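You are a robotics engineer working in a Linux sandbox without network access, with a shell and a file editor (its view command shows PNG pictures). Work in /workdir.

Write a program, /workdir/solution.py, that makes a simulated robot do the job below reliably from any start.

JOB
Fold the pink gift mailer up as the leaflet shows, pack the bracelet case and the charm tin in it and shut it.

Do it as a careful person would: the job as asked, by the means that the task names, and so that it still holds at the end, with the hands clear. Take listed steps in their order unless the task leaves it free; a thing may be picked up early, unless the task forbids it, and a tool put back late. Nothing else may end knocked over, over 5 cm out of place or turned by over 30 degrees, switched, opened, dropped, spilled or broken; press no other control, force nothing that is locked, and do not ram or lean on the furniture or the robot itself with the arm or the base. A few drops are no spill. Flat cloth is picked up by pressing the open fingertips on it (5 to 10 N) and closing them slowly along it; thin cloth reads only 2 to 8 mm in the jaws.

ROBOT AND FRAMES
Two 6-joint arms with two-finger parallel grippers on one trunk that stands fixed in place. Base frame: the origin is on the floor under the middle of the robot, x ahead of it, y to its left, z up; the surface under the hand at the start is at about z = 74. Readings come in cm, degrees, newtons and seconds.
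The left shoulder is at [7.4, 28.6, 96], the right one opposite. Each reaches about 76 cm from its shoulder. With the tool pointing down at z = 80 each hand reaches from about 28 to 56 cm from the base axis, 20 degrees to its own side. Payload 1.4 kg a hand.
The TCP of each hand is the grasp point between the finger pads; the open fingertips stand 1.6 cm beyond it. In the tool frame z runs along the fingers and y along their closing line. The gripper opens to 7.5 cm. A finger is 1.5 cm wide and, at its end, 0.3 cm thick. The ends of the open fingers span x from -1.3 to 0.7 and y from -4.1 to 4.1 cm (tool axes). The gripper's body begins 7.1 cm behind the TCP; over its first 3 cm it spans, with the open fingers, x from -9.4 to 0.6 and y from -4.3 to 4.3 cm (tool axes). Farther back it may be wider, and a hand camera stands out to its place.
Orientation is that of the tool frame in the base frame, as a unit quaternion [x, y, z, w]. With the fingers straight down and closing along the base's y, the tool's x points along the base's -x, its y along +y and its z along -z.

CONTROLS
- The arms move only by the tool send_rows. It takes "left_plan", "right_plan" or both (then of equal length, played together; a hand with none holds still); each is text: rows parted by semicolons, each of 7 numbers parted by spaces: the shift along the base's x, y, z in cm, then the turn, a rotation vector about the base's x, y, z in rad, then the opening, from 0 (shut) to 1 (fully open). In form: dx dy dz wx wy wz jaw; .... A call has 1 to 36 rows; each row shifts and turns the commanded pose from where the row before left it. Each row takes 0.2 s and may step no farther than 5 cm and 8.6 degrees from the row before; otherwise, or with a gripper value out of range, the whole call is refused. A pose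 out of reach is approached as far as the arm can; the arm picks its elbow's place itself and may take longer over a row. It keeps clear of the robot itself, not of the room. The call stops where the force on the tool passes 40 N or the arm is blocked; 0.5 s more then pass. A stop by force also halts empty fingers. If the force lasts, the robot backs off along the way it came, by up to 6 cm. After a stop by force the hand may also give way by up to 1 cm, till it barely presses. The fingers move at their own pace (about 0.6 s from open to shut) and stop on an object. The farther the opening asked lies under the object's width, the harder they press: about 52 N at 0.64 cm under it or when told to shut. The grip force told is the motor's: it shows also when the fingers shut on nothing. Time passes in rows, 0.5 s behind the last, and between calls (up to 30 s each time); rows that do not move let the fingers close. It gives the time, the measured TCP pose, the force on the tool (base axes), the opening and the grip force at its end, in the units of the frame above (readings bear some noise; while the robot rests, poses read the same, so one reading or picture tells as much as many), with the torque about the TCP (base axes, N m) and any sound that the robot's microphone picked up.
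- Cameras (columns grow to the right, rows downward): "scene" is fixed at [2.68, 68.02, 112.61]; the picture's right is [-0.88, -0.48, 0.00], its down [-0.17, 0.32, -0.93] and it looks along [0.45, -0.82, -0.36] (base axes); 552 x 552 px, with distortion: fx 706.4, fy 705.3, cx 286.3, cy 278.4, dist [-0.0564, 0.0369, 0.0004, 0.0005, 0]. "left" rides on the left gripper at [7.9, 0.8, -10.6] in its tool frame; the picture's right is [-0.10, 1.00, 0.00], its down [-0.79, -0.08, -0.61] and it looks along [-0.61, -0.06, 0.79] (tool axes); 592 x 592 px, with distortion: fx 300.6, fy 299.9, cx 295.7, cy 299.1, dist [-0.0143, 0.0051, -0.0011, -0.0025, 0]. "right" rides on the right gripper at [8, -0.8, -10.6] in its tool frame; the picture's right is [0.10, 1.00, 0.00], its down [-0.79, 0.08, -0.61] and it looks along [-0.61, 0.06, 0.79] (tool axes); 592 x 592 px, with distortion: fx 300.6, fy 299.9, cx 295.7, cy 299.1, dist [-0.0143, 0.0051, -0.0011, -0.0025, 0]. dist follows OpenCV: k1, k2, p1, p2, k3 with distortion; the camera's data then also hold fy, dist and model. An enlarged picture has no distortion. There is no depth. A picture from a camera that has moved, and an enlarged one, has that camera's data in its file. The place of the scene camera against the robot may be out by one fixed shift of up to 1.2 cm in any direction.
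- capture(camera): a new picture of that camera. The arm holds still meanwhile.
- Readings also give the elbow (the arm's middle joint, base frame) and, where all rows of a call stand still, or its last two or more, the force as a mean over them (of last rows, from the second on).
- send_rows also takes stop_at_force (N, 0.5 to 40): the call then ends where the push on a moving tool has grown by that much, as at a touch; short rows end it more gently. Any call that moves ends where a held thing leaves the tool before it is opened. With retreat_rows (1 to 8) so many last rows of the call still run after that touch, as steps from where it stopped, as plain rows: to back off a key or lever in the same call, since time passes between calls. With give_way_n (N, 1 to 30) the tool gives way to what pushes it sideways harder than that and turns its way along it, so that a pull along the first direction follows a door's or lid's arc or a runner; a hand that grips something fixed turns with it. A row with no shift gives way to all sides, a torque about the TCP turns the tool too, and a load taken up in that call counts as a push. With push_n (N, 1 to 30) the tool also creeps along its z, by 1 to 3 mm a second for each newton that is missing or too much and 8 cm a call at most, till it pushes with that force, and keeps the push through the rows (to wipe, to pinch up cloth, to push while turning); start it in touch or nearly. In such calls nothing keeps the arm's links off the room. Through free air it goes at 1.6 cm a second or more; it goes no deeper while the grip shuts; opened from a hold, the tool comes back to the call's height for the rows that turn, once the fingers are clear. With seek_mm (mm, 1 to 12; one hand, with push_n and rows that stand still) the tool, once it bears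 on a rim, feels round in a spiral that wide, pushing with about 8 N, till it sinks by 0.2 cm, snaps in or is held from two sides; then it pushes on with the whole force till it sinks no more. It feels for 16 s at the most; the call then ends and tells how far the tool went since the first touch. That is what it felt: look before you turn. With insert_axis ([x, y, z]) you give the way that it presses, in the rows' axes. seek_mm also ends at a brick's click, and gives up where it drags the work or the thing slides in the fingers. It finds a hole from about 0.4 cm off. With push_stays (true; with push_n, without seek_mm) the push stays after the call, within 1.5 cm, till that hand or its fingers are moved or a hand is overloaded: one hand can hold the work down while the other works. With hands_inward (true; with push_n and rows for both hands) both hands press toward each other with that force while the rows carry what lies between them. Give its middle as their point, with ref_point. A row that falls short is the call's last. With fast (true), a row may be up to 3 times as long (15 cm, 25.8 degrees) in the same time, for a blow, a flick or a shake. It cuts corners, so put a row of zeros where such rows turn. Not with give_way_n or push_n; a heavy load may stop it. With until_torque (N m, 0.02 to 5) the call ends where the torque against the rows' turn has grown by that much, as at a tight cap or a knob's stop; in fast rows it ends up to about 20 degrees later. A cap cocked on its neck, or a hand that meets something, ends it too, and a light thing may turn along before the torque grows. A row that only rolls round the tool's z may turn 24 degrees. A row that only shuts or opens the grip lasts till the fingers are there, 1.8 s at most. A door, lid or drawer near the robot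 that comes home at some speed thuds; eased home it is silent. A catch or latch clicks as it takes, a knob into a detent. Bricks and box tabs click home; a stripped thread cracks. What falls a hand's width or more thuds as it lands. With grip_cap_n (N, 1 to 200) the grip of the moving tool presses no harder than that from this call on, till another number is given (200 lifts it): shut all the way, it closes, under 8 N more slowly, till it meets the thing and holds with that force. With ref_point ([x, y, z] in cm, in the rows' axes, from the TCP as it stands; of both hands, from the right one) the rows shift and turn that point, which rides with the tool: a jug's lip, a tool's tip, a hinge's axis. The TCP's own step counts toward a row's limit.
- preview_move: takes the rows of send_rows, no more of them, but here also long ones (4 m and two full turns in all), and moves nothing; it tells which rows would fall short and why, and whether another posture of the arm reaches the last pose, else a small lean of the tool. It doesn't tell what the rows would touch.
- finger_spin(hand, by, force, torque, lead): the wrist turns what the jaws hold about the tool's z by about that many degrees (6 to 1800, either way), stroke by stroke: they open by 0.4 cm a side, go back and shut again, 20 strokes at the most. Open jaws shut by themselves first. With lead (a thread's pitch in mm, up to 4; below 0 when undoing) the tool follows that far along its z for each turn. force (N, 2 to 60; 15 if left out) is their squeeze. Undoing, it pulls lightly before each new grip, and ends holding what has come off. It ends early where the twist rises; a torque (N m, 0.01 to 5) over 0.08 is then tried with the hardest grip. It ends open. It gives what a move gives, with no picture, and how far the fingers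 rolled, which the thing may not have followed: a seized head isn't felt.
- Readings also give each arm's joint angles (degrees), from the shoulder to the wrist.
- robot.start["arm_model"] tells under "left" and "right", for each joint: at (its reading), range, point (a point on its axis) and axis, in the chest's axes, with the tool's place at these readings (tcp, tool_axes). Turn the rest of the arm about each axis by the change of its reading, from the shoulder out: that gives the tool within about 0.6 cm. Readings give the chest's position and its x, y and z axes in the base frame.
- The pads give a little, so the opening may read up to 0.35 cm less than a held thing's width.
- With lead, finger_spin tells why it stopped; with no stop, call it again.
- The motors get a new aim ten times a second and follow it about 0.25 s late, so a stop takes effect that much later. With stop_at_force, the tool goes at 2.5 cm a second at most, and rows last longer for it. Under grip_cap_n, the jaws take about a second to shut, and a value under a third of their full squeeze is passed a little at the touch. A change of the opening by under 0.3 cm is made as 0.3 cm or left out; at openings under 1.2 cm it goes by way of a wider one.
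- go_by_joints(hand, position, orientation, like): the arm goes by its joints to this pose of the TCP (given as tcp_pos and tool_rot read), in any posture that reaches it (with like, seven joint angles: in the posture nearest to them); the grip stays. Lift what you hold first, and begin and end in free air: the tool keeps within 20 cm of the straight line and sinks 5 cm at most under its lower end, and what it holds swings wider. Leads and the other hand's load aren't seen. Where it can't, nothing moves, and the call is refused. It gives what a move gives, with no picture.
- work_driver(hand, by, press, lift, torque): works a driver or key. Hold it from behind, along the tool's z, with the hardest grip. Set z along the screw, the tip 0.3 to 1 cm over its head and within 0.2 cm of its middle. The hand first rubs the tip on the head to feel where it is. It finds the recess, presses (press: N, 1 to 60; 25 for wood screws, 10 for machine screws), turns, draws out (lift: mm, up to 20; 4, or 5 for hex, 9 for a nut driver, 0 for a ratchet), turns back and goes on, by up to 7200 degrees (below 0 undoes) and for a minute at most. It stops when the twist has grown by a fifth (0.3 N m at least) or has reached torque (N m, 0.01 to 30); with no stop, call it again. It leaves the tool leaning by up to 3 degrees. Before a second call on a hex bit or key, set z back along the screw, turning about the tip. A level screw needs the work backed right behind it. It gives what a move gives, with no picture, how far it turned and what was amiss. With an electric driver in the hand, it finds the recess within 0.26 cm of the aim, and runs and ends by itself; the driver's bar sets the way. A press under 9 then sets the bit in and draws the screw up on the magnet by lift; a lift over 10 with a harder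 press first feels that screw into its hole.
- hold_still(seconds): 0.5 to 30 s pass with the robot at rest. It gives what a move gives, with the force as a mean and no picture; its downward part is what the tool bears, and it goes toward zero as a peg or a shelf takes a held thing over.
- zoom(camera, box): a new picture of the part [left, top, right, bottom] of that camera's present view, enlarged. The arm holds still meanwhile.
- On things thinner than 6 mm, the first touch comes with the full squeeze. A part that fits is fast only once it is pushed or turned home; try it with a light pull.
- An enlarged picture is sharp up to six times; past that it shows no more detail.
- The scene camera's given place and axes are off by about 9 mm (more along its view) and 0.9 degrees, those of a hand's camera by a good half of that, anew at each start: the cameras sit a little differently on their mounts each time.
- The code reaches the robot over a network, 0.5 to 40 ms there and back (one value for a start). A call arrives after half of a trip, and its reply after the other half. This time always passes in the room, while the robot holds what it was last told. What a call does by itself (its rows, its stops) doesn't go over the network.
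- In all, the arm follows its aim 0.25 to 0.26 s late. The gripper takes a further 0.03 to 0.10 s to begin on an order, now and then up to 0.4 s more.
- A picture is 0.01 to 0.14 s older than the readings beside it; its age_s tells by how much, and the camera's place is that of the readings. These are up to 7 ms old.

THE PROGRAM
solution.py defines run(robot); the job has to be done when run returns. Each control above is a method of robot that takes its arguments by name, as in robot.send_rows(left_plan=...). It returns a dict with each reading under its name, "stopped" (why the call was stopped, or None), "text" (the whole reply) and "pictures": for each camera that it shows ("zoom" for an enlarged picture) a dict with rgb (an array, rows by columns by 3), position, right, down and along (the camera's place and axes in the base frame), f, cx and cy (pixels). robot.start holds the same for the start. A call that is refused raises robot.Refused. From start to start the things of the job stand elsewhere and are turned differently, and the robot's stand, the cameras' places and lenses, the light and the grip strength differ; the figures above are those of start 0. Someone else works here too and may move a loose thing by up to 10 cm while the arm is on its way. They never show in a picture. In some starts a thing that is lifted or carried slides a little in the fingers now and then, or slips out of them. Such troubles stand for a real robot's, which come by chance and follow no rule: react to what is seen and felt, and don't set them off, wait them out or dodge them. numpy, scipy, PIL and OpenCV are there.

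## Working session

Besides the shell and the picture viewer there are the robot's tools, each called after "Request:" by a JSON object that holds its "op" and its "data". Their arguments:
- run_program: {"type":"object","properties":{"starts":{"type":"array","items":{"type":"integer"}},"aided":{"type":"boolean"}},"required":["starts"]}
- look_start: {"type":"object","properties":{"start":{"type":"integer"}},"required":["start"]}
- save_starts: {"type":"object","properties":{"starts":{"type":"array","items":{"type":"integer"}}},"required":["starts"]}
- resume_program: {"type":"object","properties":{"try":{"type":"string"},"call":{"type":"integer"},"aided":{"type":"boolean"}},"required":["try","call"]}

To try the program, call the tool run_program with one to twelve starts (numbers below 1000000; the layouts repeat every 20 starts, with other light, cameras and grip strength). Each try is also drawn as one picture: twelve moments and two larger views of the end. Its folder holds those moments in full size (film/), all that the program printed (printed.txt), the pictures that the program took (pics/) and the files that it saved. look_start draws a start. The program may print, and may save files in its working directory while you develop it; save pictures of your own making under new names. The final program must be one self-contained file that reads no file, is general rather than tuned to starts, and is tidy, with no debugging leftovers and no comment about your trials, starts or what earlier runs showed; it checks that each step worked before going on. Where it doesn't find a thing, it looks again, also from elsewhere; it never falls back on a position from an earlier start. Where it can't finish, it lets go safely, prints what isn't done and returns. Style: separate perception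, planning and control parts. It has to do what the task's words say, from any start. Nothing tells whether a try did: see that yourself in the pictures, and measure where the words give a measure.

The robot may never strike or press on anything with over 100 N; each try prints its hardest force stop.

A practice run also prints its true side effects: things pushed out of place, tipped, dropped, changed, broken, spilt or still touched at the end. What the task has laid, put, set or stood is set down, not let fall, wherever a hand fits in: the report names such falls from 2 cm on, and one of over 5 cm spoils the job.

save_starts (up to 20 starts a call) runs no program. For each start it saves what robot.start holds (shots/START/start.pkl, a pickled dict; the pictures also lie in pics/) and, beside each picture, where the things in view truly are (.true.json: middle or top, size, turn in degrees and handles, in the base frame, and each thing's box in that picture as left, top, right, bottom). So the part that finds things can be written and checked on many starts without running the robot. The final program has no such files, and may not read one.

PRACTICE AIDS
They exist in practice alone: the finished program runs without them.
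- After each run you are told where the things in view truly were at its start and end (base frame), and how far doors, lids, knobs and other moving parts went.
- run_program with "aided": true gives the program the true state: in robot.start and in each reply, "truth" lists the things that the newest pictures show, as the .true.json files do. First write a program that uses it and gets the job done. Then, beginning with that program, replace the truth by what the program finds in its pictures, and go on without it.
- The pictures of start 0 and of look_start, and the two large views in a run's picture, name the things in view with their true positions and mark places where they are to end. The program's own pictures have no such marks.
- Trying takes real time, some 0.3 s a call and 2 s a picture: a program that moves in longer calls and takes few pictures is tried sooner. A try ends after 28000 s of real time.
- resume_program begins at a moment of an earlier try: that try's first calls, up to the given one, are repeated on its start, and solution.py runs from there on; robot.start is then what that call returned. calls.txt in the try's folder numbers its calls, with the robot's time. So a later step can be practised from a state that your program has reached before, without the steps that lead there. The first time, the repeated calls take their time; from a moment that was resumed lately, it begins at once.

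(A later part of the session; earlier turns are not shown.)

```bash
cd /workdir; cat src/g_job.py; cat dev/harness.py
```

```text
MOST_TRIES = 10


class Job(Packer):
    """The order of the work: each step is chosen by what the last look showed."""

    def __init__(self, robot):
        super().__init__(robot)
        self.overbend = {}
        self.tries = Counter()
        self.calibrated = False

    def bring_mailer(self, left=(), right=()):
        """Slides the mailer square to the robot, to where each hand reaches some places and the stands leave room."""
        card = surface_points(panel_frames(frame(None, TABLE * EZ), self.estimate.angles), 1.0)

        def fault(pose, margin):
            x, y, yaw = pose
            lacks = [self.room.edge + 8.5 - x, self.room.overlap(carry(frame(turn(EZ, yaw), (x, y, 0)), card)) + 0.8]
            crowding = [self.control.crowding(hand, self.at(*place, mailer=pose + (shift, 0, 0)))
                        for hand, places in zip(HANDS, (left, right)) for place in places for shift in (-margin, margin)]
            return max(0, max(lacks) + margin, *crowding) + (abs(yaw) > 4 or not 3.5 < y < 14)

        if fault(self.pose, 0.3) == 0:
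            return
        goal = min((vec(x, y, 0) for x in np.arange(27, 44) for y in (6, 9, 12)),
                   key=lambda pose: 10 * fault(pose, 1.3) + abs(pose[0] - 38.5) + 0.5 * pose[1])
        for _ in range(3):
            if fault(self.pose, 0.3) <= fault(goal, 0.9) or (np.abs(self.pose - goal) < (0.6, 1.5, 2)).all():
                break
            self.clear_way(goal)
            with self.checked("left", -3, self.standing(*EARS)):
                self.slide_mailer(goal)

    def bring_side(self, side):
        self.bring_mailer(left=[((side * 11.5, 4, 0.5), -90, 4.5, 90 - side * 90, JAW, (0, 0, -28)),
                                ((side * 15.9, 5.5, 0.6), -90, 22, 90 + 5 * side, 0)],
                          right=[((0, -6, 0), 70, 25, -100, 0)])

    def bring_wing(self, side):
        self.bring_mailer(left=[((0, -17, 0), -90, 38, 90, 0)],
                          right=[((side * 10.3, -22, 0.5), 90, 4.5, 90 - side * 90, JAW, (0, 0, -28)),
                                 ((side * 14.6, -23.5, 0.6), 90, 36, -90, 0)])

    def bring_ear(self, side, end):
        sweeper, holder = HANDS[::end]
        self.bring_mailer(**{sweeper: [((side * 11.4, end * 12, z), -end * 90, 38, end * 90, 0) for z in (2.5, 9)],
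                             holder: [((side * 9.2 * (not self.locked), -end * 4.4, 4.0), end * 90, 35, -end * 90, 4)]})

    def bring_front(self):
        self.bring_mailer(left=[((0, 21.5, z), 0, 48, 90, 0) for z in (0.5, 9)] + [((0, 7.3, 1.6), 0)],
                          right=[((-9.3, -1.8, 1.3), 90, 30, -90, 4), ((-5.5, 7.9, 6.2), -45, 45, -105, 0, (0, -5, -27))])

    def bring_lid(self):
        self.bring_mailer(left=[((0, 7.3, 3.8), 0)],
                          right=[((0, -29, 2.3), 0, 90 - self.angle("flap"), -90, 3), ((0, -21, 16.5), 0, -16, -90, 3)])

    def bend_for(self, hinge, rest, most):
        """How far to bend a crease for it to rest at an angle; farther each time it has come back short."""
        if hinge in self.overbend:
            self.overbend[hinge] += np.clip((rest - self.angle(hinge)) / 0.657, 3, 8) * (self.angle(hinge) > rest - 20)
        return int(min(self.overbend.setdefault(hinge, 10 + rest / 0.657), most))

    def push_for(self, hinge):
        """How hard to bear on a panel's edge; harder each time it has slipped away."""
        return min(6 + 1.5 * self.tries[f"fold the {hinge}"], 12)

    def set_out(self):
        self.calibrate()
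        self.bring_side(1)
        self.calibrate()
        self.calibrated = True

    def lift_inner(self):
        with self.checked("left", 6, {"inner": (0, 24)}):
            self.park("right")
            self.lift_edge("left", Crease(0, INNER_Y, 90, 5.47), 0)

    def fold_side(self, side):
        hinge = SIDES[side] + " side"
        self.bring_side(side)
        if self.angle(hinge) < 5:
            with self.checked("left", 0, {hinge: (0, 24)}, side):
                self.park("right")
                self.lift_edge("left", Crease(side * SIDE_X, 4, 90 - side * 90, 5.73), -90)
        if self.angle(hinge) >= 5:
            with self.checked("left", 0, {hinge: (0, 100)}, side):
                self.come_over("left", self.at((side * 15, 6, 3), -90, 22, 90, 0))
                self.hold_down("right", 0, -6, 70, 25, -100)
                self.fold_over("left", Crease(side * SIDE_X, 5.5, 90 - side * 90, 5.73), -90, 22, 90 + 5 * side,
                               min(self.angle(hinge), 55), self.bend_for(hinge, 83, 150), self.push_for(hinge))

    def fold_ear(self, side, end):
        hinge = f"{SIDES[side]} {'front' if end > 0 else 'back'} ear"
        sweeper, holder = HANDS[::end]
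        self.bring_ear(side, end)
        start, stop = max(self.angle(hinge) - 12, 0), self.bend_for(hinge, 91 if end > 0 else 96, 162)
        brushed = self.standing(*[name for name in HINGES if SIDES[side] + " side" in hinge_chain(name)])
        with self.checked(sweeper, end * 4, brushed | {hinge: (0, 104)}, side):
            self.come_over(sweeper, self.at((side * 11, end * 13, 9), -end * 90, 35, end * 90, 0))
            if self.locked:
                self.pinch_front()
            else:
                self.grip_side(holder, side, -end * 4.4)
            self.sweep_ear(sweeper, side, end, start, stop)
            self.rise(sweeper)
            self.let_go(holder)

    def fold_front(self):
        self.bring_front()
        if any(self.short_of(name + " front ear", 76) for name in SIDES.values()):
            return
        clicks = self.control.clicks
        with self.checked("right", -3, {name + " back ear": (50, 110) for name in SIDES.values()}):
            try:
                self.roll_front()
                self.press_tabs(clicks)
                self.control.grip("left", 2.5, rows=4)
                self.let_go("left", JAW)
            finally:
                self.locked = self.control.clicks > clicks
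                if self.locked:
                    for hinge, angle in zip(TRAY, (90, 87, 93, 89, 89, 90, 90)):
                        self.estimate.expect(hinge, angle, 0.5)
                else:
                    self.estimate.expect("front", 52, 4)
                    self.unsure.update(self.standing(*EARS), front=(0, 70), roll=(0, 60), inner=(6, 90))

    def fold_wing(self, side):
        hinge = SIDES[side] + " wing"
        self.bring_wing(side)
        if self.angle(hinge) < 5:
            with self.checked("right", -18, {hinge: (0, 24)}, side):
                self.park("left")
                self.lift_edge("right", Crease(side * WING_X, -22, 90 - side * 90, 4.9), 90)
        if self.angle(hinge) >= 5:
            with self.checked("right", -18, {hinge: (0, 102)}, side):
                self.come_over("right", self.at((side * 14, -23.5, 3), 90, 36, -90, 0))
                self.hold_down("left", 0, -17, -90, 38, 90)
                self.fold_over("right", Crease(side * WING_X, -23.5, 90 - side * 90, 4.9), 90, 36, -90,
                               min(self.angle(hinge), 55), self.bend_for(hinge, 93, 165), self.push_for(hinge))

    def fold_flap(self):
        crease = Crease(0, FLAP_Y, -90, 4.78)
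        if self.angle("flap") < 5:
            with self.checked("right", -24, {"flap": (0, 24)}):
                self.park("left")
                self.lift_edge("right", crease, 0)
        if self.angle("flap") >= 5:
            with self.checked("right", -24, {"flap": (0, 100)}):
                self.come_over("right", self.at((0, -33, 3), 0, 25, -90, 0))
                self.hold_down("left", 0, -17, -90, 38, 90)
                self.fold_over("right", crease, 0, 25, -90, min(self.angle("flap"), 55),
                               self.bend_for("flap", 65, 130), self.push_for("flap"))

    def fill(self, thing):
        if not any(self.packed(other) for other in THINGS):
            self.bring_lid()
        self.pack(thing)

    def shut(self):
        anyhow = dict(zip(COVER, ((10, 94), (0, 94), (40, 100), (20, 100), (20, 100))))
        with self.checked("left", 0):
            self.park("right")
            if self.angle("back") + self.angle("lid") > 150:
                self.unsure.update(anyhow)
                self.press_lid()
            else:
                self.pinch_front()
                if self.lid_lies():
                    self.lift_lid()
                    self.look("right", -17, {"back": (0, 28), "lid": (-4, 20), "flap": (40, 84)}, alone=False)
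                if self.lid_lies():
                    raise Trouble("the lid did not stay up")
                self.unsure.update(anyhow)
                self.raise_back()
                self.close_lid()
            for hinge in COVER:
                self.estimate.expect(hinge, 90, 3)

    def short_of(self, hinge, angle):
        """Whether a crease needs more folding; a little less will do once it has been tried three times."""
        return self.angle(hinge) < angle - 3 * max(self.tries[f"fold the {hinge}"] - 2, 0)

    def next_step(self):
        """The first step of the leaflet that is not done, as its name and how to do it; None at the end."""
        if self.room is None:
            return "find the blank", self.survey
        if self.lost:
            return "find the mailer again", self.find_mailer
        if not self.calibrated:
            return "lay out the blank", self.set_out
        if not self.locked and self.angle("inner") < 4:
            return "lift the inner wall", self.lift_inner
        for side, name in SIDES.items():
            if self.short_of(name + " side", 72):
                return f"fold the {name} side", lambda: self.fold_side(side)
        if self.angle("back") < 30:
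            for side, name in reversed(SIDES.items()):
                for end, word, least in ((1, "front", 81), (-1, "back", 89 if self.locked else 70)):
                    if self.short_of(f"{name} {word} ear", least):
                        return f"fold the {name} {word} ear", lambda: self.fold_ear(side, end)
            if not self.locked:
                return "roll the front wall", self.fold_front
            for side, name in SIDES.items():
                if self.short_of(name + " wing", 88):
                    return f"fold the {name} wing", lambda: self.fold_wing(side)
            if self.short_of("flap", 54):
                return "fold the flap", self.fold_flap
            for thing in THINGS:
                if not self.packed(thing):
                    return f"pack the {thing.name}", lambda: self.fill(thing)
        return None if self.closed else ("shut the lid", self.shut)

    def work(self):
        """Does step after step; returns the name of the one at which it had to give up, if any."""
        while step := self.next_step():
            name, do = step
            self.tries[name] += 1
            if self.tries[name] > MOST_TRIES:
                return name
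            try:
                do()
            except Trouble as trouble:
                print(f"Could not {name}: {trouble}.")
                self.back_off()
                self.lost = True
        return None


def run(robot):
    job = Job(robot)
    undone = job.work()
    with suppress(Trouble):
        job.park(*HANDS)
    print(f"Not done: {undone}, and the steps after it." if undone else "The mailer is folded, packed and shut.")
import sys, glob, pickle, os, time, traceback
import numpy as np
np.set_printoptions(precision=2, suppress=True, linewidth=200)
for f in sorted(glob.glob('/workdir/src/*.py')): exec(compile(open(f).read(), f, 'exec'), globals())
TN={'left side':'far side','right side':'near side','left front ear':'far front ear','right front ear':'near front ear','left back ear':'far back ear','right back ear':'near back ear','front wall':'front','wall top':'roll','inner wall':'inner','back wall':'back','lid':'lid','lid flap':'flap','left lid wing':'far wing','right lid wing':'near wing'}
SH={'far side':'fS','near side':'nS','far front ear':'fFE','near front ear':'nFE','far back ear':'fBE','near back ear':'nBE','front':'F','roll':'R','inner':'I','back':'B','lid':'L','flap':'Fl','far wing':'fW','near wing':'nW'}
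LOG=None
def log(*a):
    global LOG
    if LOG is None: LOG=open('log.txt','w')
    print(*a,file=LOG,flush=True)
class Spy:
    """Wraps the robot: counts calls, keeps the truth, logs sounds."""
    def __init__(s,r): s.r=r; s.start=r.start; s.Refused=r.Refused; s.n=0; s.T={}; s.fresh=set(); s.note(r.start); s.t=0
    def note(s,o):
        s.fresh=set()
        for t in o.get('truth',[]):
            n=t['name'].replace('pink gift mailer ',''); n=TN.get(n,n); s.T[n]=t; s.fresh.add(n)
        s.t=o.get('t',getattr(s,'t',0))
    def __getattr__(s,k):
        f=getattr(s.r,k)
        def g(**kw):
            o=f(**kw); s.n+=1; s.note(o)
            if o.get('stopped'): log('  STOP',s.n,o['stopped'][:90],o['left_force'],o['right_force'])
            for l in o['text'].split('\n'):
                if any(w in l for w in ('sound','short','heard','click','reach','thud')): log('  TEXT',s.n,l[:260])
            return o
        return g
    def ang(s): return {h:s.T[h]['now'] for h in HINGES if h in s.T}
    def box(s):
        m=s.T['pink gift mailer']; return np.array(m['centre']),(m['yaw']%360)-180
    def line(s,only=None):
        if 'pink gift mailer' not in s.T: return ''
        c,y=s.box(); b='box %.1f %.1f %.1f y%.0f t%.0f | '%(*c,y,s.T['pink gift mailer']['tilt']); k=np.r_[c,y/4,s.T['pink gift mailer']['tilt']/4]
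        if np.abs(k-s.__dict__.get('lastbox',0)).max()<0.15: b='| '
        else: s.lastbox=k
        return b+' '.join('%s=%.0f%s'%(SH[h],a,'' if h in s.fresh else '?') for h,a in s.ang().items() if abs(a-s.__dict__.setdefault('seen',{}).get(h,0))>0.9 and not s.seen.update({h:a}))
REC=[]
def show(c,tag,*hands):
    out=''
    REC.append(dict(tag=tag,reading={k:v for k,v in c.reading.items() if k not in('pictures','truth','text')},aimed=dict(c.aimed))); pickle.dump((REC,c.arms),open('rec.pkl','wb'))
    for h in hands:
        B=invert(c.estimate.floor); st=c.station[h]; p=carry(B@c.pose(h),st.ref); a=carry(B,st.point); out+=' %s%s lag%s F%s'%(h[0],(p+(0,0,0.15)).round(1),(p-a).round(1),(B[:3,:3]@c.force(h)).round(0))+(' w%.2f g%.0f'%(c.opening(h),c.reading[h+'_grasp_force']) if c.opening(h)>0.1 else '')
    log('#%d %s'%(c.robot.n,tag),out,c.robot.line())
def checkpoint(obj,c,name):
    """Saves the program's state at the present call, for resume_program."""
    r=c.robot; c.robot=None
    try: pickle.dump(dict(obj=obj,n=r.n,T=r.T),open(f'ck_{name}.pkl','wb'))
    finally: c.robot=r
    log('CHECKPOINT',name,'call',r.n)
def restore(robot,path):
    d=pickle.load(open(path,'rb')); r=Spy(robot); r.n=d['n']; r.T={**d['T'],**r.T}; o=d['obj']; c=getattr(o,'control',o); c.robot=r
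    if not hasattr(c,'station'): c.station={h:Station(c.estimate.correction(h,c.aimed[h])@c.sent[h],c.jaw[h]*7.5) for h in HANDS}
    return o,r
def tool(at,heading,lean=0,toward=0,ref=TIP):
    R=turn(vec(-sin(toward),cos(toward),0),lean)@turn(EZ,heading)@FINGERS_DOWN
    return frame(R,np.asarray(at,float)-R@ref)
def M(c,at,heading,lean=0,toward=0,ref=TIP,jaw=None,push=(0,0,0)):
    """Station given in mailer axes, z from the table."""
    x,y,_,_,_,yaw=c.estimate.mean[c.estimate.POSE]
    return Station(frame(turn(EZ,yaw),(x,y,TABLE))@tool(at,heading,lean,toward,ref),jaw,turn(EZ,yaw)@np.array(push,float),ref)
def sync(c):
    cen,yaw=c.robot.box(); e=c.estimate; e.mean[54:56]=cen[:2]; e.mean[59]=yaw
def both(c,step=3.0,rest=0,**kw):
    opts={k:kw.pop(k) for k in list(kw) if k not in HANDS}
    paths={h:c.rows(h,ps,step) for h,ps in kw.items()}
    return c.play({h:p+p[-1:]*rest for h,p in paths.items()},**opts)
def job_from(robot,path):
    o,r=restore(robot,path)
    if isinstance(o,Control):
        j=Job.__new__(Job); j.control=o; j.estimate=o.estimate; o=j
    return o,o.control,r
def sync(c):
    r=c.robot; cen,yaw=r.box(); e=c.estimate; e.mean[54:56]=cen[:2]
    if abs(wrap(e.mean[59]-yaw))>0.7: e.mean[59]=yaw
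    for h,a in r.ang().items(): e.mean[e.index(h)]=a

TRACK=[]
_play=Control.play
def _spy_play(self,paths,*a,**kw):
    last={h:self.aimed[h] for h in paths}
    sl=self.__dict__.setdefault('dev_slack',{h:np.zeros(6) for h in HANDS})
    for h,p in paths.items():
        for st,q in p: sl[h]=np.clip(sl[h]+(q-last[h])/0.6,-1,1); last[h]=q
    _play(self,paths,**kw)
    who=traceback.extract_stack()[-3].name
    for h in paths: TRACK.append((h,who,self.aimed[h],sl[h].copy(),self.joints(h),self.arms[h].gravity(self.joints(h)),self.force(h)))
    pickle.dump(TRACK,open('track.pkl','wb'))
Control.play=_spy_play

def overlay(e,p,scale=1):
    im=cv2.resize(p.rgb[...,::-1],None,fx=scale,fy=scale,interpolation=cv2.INTER_CUBIC).copy(); o=Outline(p,e.camera(p),e.frames())
    for q,op in zip(o.pixels,o.open): cv2.circle(im,tuple(np.round(((q+0.5)*scale-0.5)*16).astype(int).tolist()),14,(0,255,0) if op else (255,255,0),-1,cv2.LINE_AA,4)
    return im
def sheet(ims,cols,out='/tmp/a.png',size=None):
    ims=[cv2.resize(i,size,interpolation=cv2.INTER_AREA) if size else i for i in ims]
    while len(ims)%cols: ims.append(np.zeros_like(ims[0]))
    cv2.imwrite(out,np.vstack([np.hstack(ims[i:i+cols]) for i in range(0,len(ims),cols)]))
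def sync(c):
    r=c.robot; cen,yaw=r.box(); e=c.estimate; e.mean[48:50]=cen[:2]
    if abs(wrap(e.mean[50]-yaw))>0.7: e.mean[50]=yaw
    for h,a in r.ang().items(): e.mean[e.index(h)]=a

# ---------------- generic dev hooks
CFG=dict(override=True,mock=False,n=0)
def where():
    fr=[f for f in traceback.extract_stack() if '/src/' in f.filename and 'control' not in f.filename and f.name!='<lambda>']
    return '%s:%d'%(fr[-1].name,fr[-1].lineno) if fr else ''
def _logged_play(self,paths,*a,**kw):
    try: _play(self,paths,*a,**kw)
    finally:
        if not CFG['mock']:
            out=''; B=invert(self.estimate.floor)
            for h in paths:
                st=self.station[h]; p=carry(B@self.pose(h),st.ref); a=carry(B,st.point)
                if 'lift_edge' in where(): out+=' r%.1f/%.1f'%tuple(np.degrees(np.arcsin(q[2,1])) for q in (st.pose,self.pose(h)))
                if 'press_tabs' in where() and h=='right': out+=' e%.1f/%.1f'%tuple(np.degrees(np.arcsin(q[2,:3]@unit(vec(-1.02,-0.35,-1)))) for q in (st.pose,self.pose(h)))
                out+=' %s%s lag%s F%s'%(h[0],(p+(0,0,0.15)).round(1),(p-a).round(1),(B[:3,:3]@self.force(h)).round(0))+(' w%.2f g%.0f'%(self.opening(h),self.reading[h+'_grasp_force']) if 0.1<self.opening(h)<7.4 else '')
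            log('  #%d %s'%(self.robot.n,where()),re.sub(r'\[ +','[',re.sub(r' +',' ',out)),self.robot.line())
Control.play=_logged_play
_track=Estimate.track; _fit_pose=Estimate.fit_pose; _note=Mover.note_things
def _dev_track(e,pictures,changed):
    r=CFG['job'].control.robot
    if CFG['mock']:
        for h in changed:
            a=e.angles[h]
            if a==90 and h in ('back','lid') or changed[h][0]>30 and a>60: continue
            e.expect(h,{'inner':9,'back':8,'lid':3}.get(h, a if a>60 and 'ear' not in h else 92 if 'ear' in h else 13 if changed[h][1]<50 else 80 if 'side' in h else 93 if 'wing' in h else 65),1)
        return True
    pre=(e.mean.copy(),e.cov.copy()); ok=_track(e,pictures,changed); CFG['n']+=1
    for p in pictures: p.__dict__.pop('contrast',None)
    pickle.dump(dict(pre=pre,arms=e.arms,pictures=pictures,changed=changed,T=dict(r.T),fresh=set(r.fresh),where=where(),post=e.mean.copy()),open('look_%03d.pkl'%r.n,'wb'))
    s='LOOK #%d %s %s'%(r.n,pictures[0].hand,'ok' if ok else 'FAILED')
    if 'pink gift mailer' in r.T:
        cen,yaw=r.box(); s+=' pose%s err%s'%(e.mean[e.POSE].round(1),(e.mean[e.POSE]-np.r_[cen[:2],yaw]).round(1))
        for h,a in r.ang().items():
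            d=e.angles[h]-a
            if h in changed or abs(d)>2.5: s+=' %s=%.0f(%+.1f%s)'%(SH[h],a,d,'' if h in r.fresh else '?')
            if CFG['override'] and abs(d)>4 and h in r.fresh: e.expect(h,a,1); s+='!!'
    else: s+=' pose%s '%e.mean[e.POSE].round(1)+' '.join('%s=%.0f'%(SH[h],e.angles[h]) for h in changed)
    log(s); return ok
Estimate.track=_dev_track
_shows=Estimate.shows_shut
def _dev_shows(e,pictures):
    if CFG['mock']: return True
    r=CFG['job'].control.robot; pre=(e.mean.copy(),e.cov.copy()); ok=_shows(e,pictures)
    for p in pictures: p.__dict__.pop('contrast',None)
    pickle.dump(dict(pre=pre,arms=e.arms,pictures=pictures,changed={},T=dict(r.T),fresh=set(r.fresh),where=where(),post=e.mean.copy()),open('shut_%03d.pkl'%r.n,'wb'))
    log('LOOK #%d SHUT %s'%(r.n,ok),' '.join('%s=%.0f'%(SH[h],a) for h,a in r.ang().items() if h in COVER)); return ok
Estimate.shows_shut=_dev_shows
def _dev_note(j,pictures,things):
    r=j.control.robot
    if CFG['mock']:
        for th in things:
            if th not in j.sightings and th.name in r.T: j.sightings[th]=(vec(*r.T[th.name]['centre'][:2]),r.T[th.name]['yaw'])
        return things
    seen=_note(j,pictures,things); views=j.estimate.views(pictures)
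    for p in pictures: p.__dict__.pop('contrast',None)
    pickle.dump(dict(views=views,names=[t.name for t in things],T=dict(r.T),where=where()),open('thing_%03d.pkl'%r.n,'wb'))
    for th in things:
        s='THING #%d %s %s'%(r.n,th.name,j.sightings[th][0].round(1) if th in seen else 'NOT SEEN')
        if th in seen and th.name in r.T: t=r.T[th.name]; s+=' err%s %.0f tilt%s'%((j.sightings[th][0]-t['centre'][:2]).round(1),wrap(j.sightings[th][1]-t['yaw'],180),t['tilt'])
        log(s)
    return seen
Mover.note_things=_dev_note
def save_job(j,name):
    c=j.control; r=c.robot; c.robot=None; S=j.sightings; j.sightings={t.name:v for t,v in S.items()}; rd=c.reading; c.reading={k:v for k,v in rd.items() if k not in('pictures','truth')}
    try: pickle.dump(dict(obj=j,n=r.n,T=r.T),open('ck_%03d.pkl'%r.n,'wb'))
    finally: c.robot=r; j.sightings=S; c.reading=rd
def load_job(robot,path):
    d=pickle.load(open(path,'rb')); r=Spy(robot); r.n=d['n']; r.T={**d['T'],**r.T}; j=d['obj']; j.control.robot=r
    j.sightings={t:j.sightings[t.name] for t in THINGS if t.name in j.sightings}
    for k,v in dict(overloads=0,adrift=set()).items(): j.control.__dict__.setdefault(k,v)
    for k,v in dict(unsure={},closed=False,lost=False,surveys=1,tries=Counter(),calibrated=True).items(): j.__dict__.setdefault(k,v)
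    return j
def begin(robot,ck=None,**cfg):
    j=load_job(robot,ck) if ck else Job(Spy(robot))
    CFG.update(job=j,mock=type(robot).__name__=='Mock',**cfg)
    if CFG['mock']: mock_perception(j)
    return j
def mock_perception(j):
    r=j.control.robot
    def fit_pose(e,pictures,wanted=None):
        if j.room is None: cen,yaw=r.box(); e.place((*cen[:2],yaw),1,1)
        return True
    Estimate.fit_pose=fit_pose
    class R(Room):
        def see_table(s,views): pass
        def __init__(s,views,card,things):
            import __main__; i=__main__.START; s.y=np.arange(-68,68,0.25); E=EDGES[i]; s.edge=E; s.stands=np.where(s.y>-2,E+34.8,np.where(s.y>-36,E+36.5,86))
    globals()['Room']=R; globals()['save_job']=lambda *a:None
    Packer.holds=lambda s,t:True
    _press=Folder.__dict__.get('_press',Folder.press_tabs); Folder._press=_press
    def press(s,c): _press(s,c); s.control.clicks+=1
    Folder.press_tabs=press
EDGES=[22,30.75,17,16,25,19,23,20,22,20,17,15.5,28.5,14.75,21,24,20,21,24,30.75]
class Halt(BaseException): pass
_next=Job.next_step; _back=Mover.back_off
def _dev_next(j):
    step=_next(j)
    if step is None: log('DONE #%d t=%.0f'%(j.control.robot.n,j.control.robot.t)); return None
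    save_job(j,''); log('STEP #%d %s  t=%.0f'%(j.control.robot.n,step[0],j.control.robot.t),j.pose.round(1))
    if CFG.get('until') and CFG['until'] in step[0]: raise Halt
    if j.tries[step[0]]>=CFG['tries']: log('GIVE UP',step[0]); raise Halt
    return step
def _dev_back(j):
    t=sys.exc_info()[1]; log('TROUBLE #%d'%j.control.robot.n,str(t)[:110],' > '.join('%s:%d'%(f.name,f.lineno) for f in traceback.extract_tb(t.__traceback__) if '/src/' in f.filename))
    CFG['troubles']-=1
    if CFG['troubles']<0: raise Halt
    _back(j)
Job.next_step=_dev_next; Mover.back_off=_dev_back
def drive(j,until=None,tries=4,troubles=2):
    CFG.update(until=until,tries=tries,troubles=troubles)
    try: log('LEFT',j.work()); j.park(*HANDS)
    except Halt: pass
```

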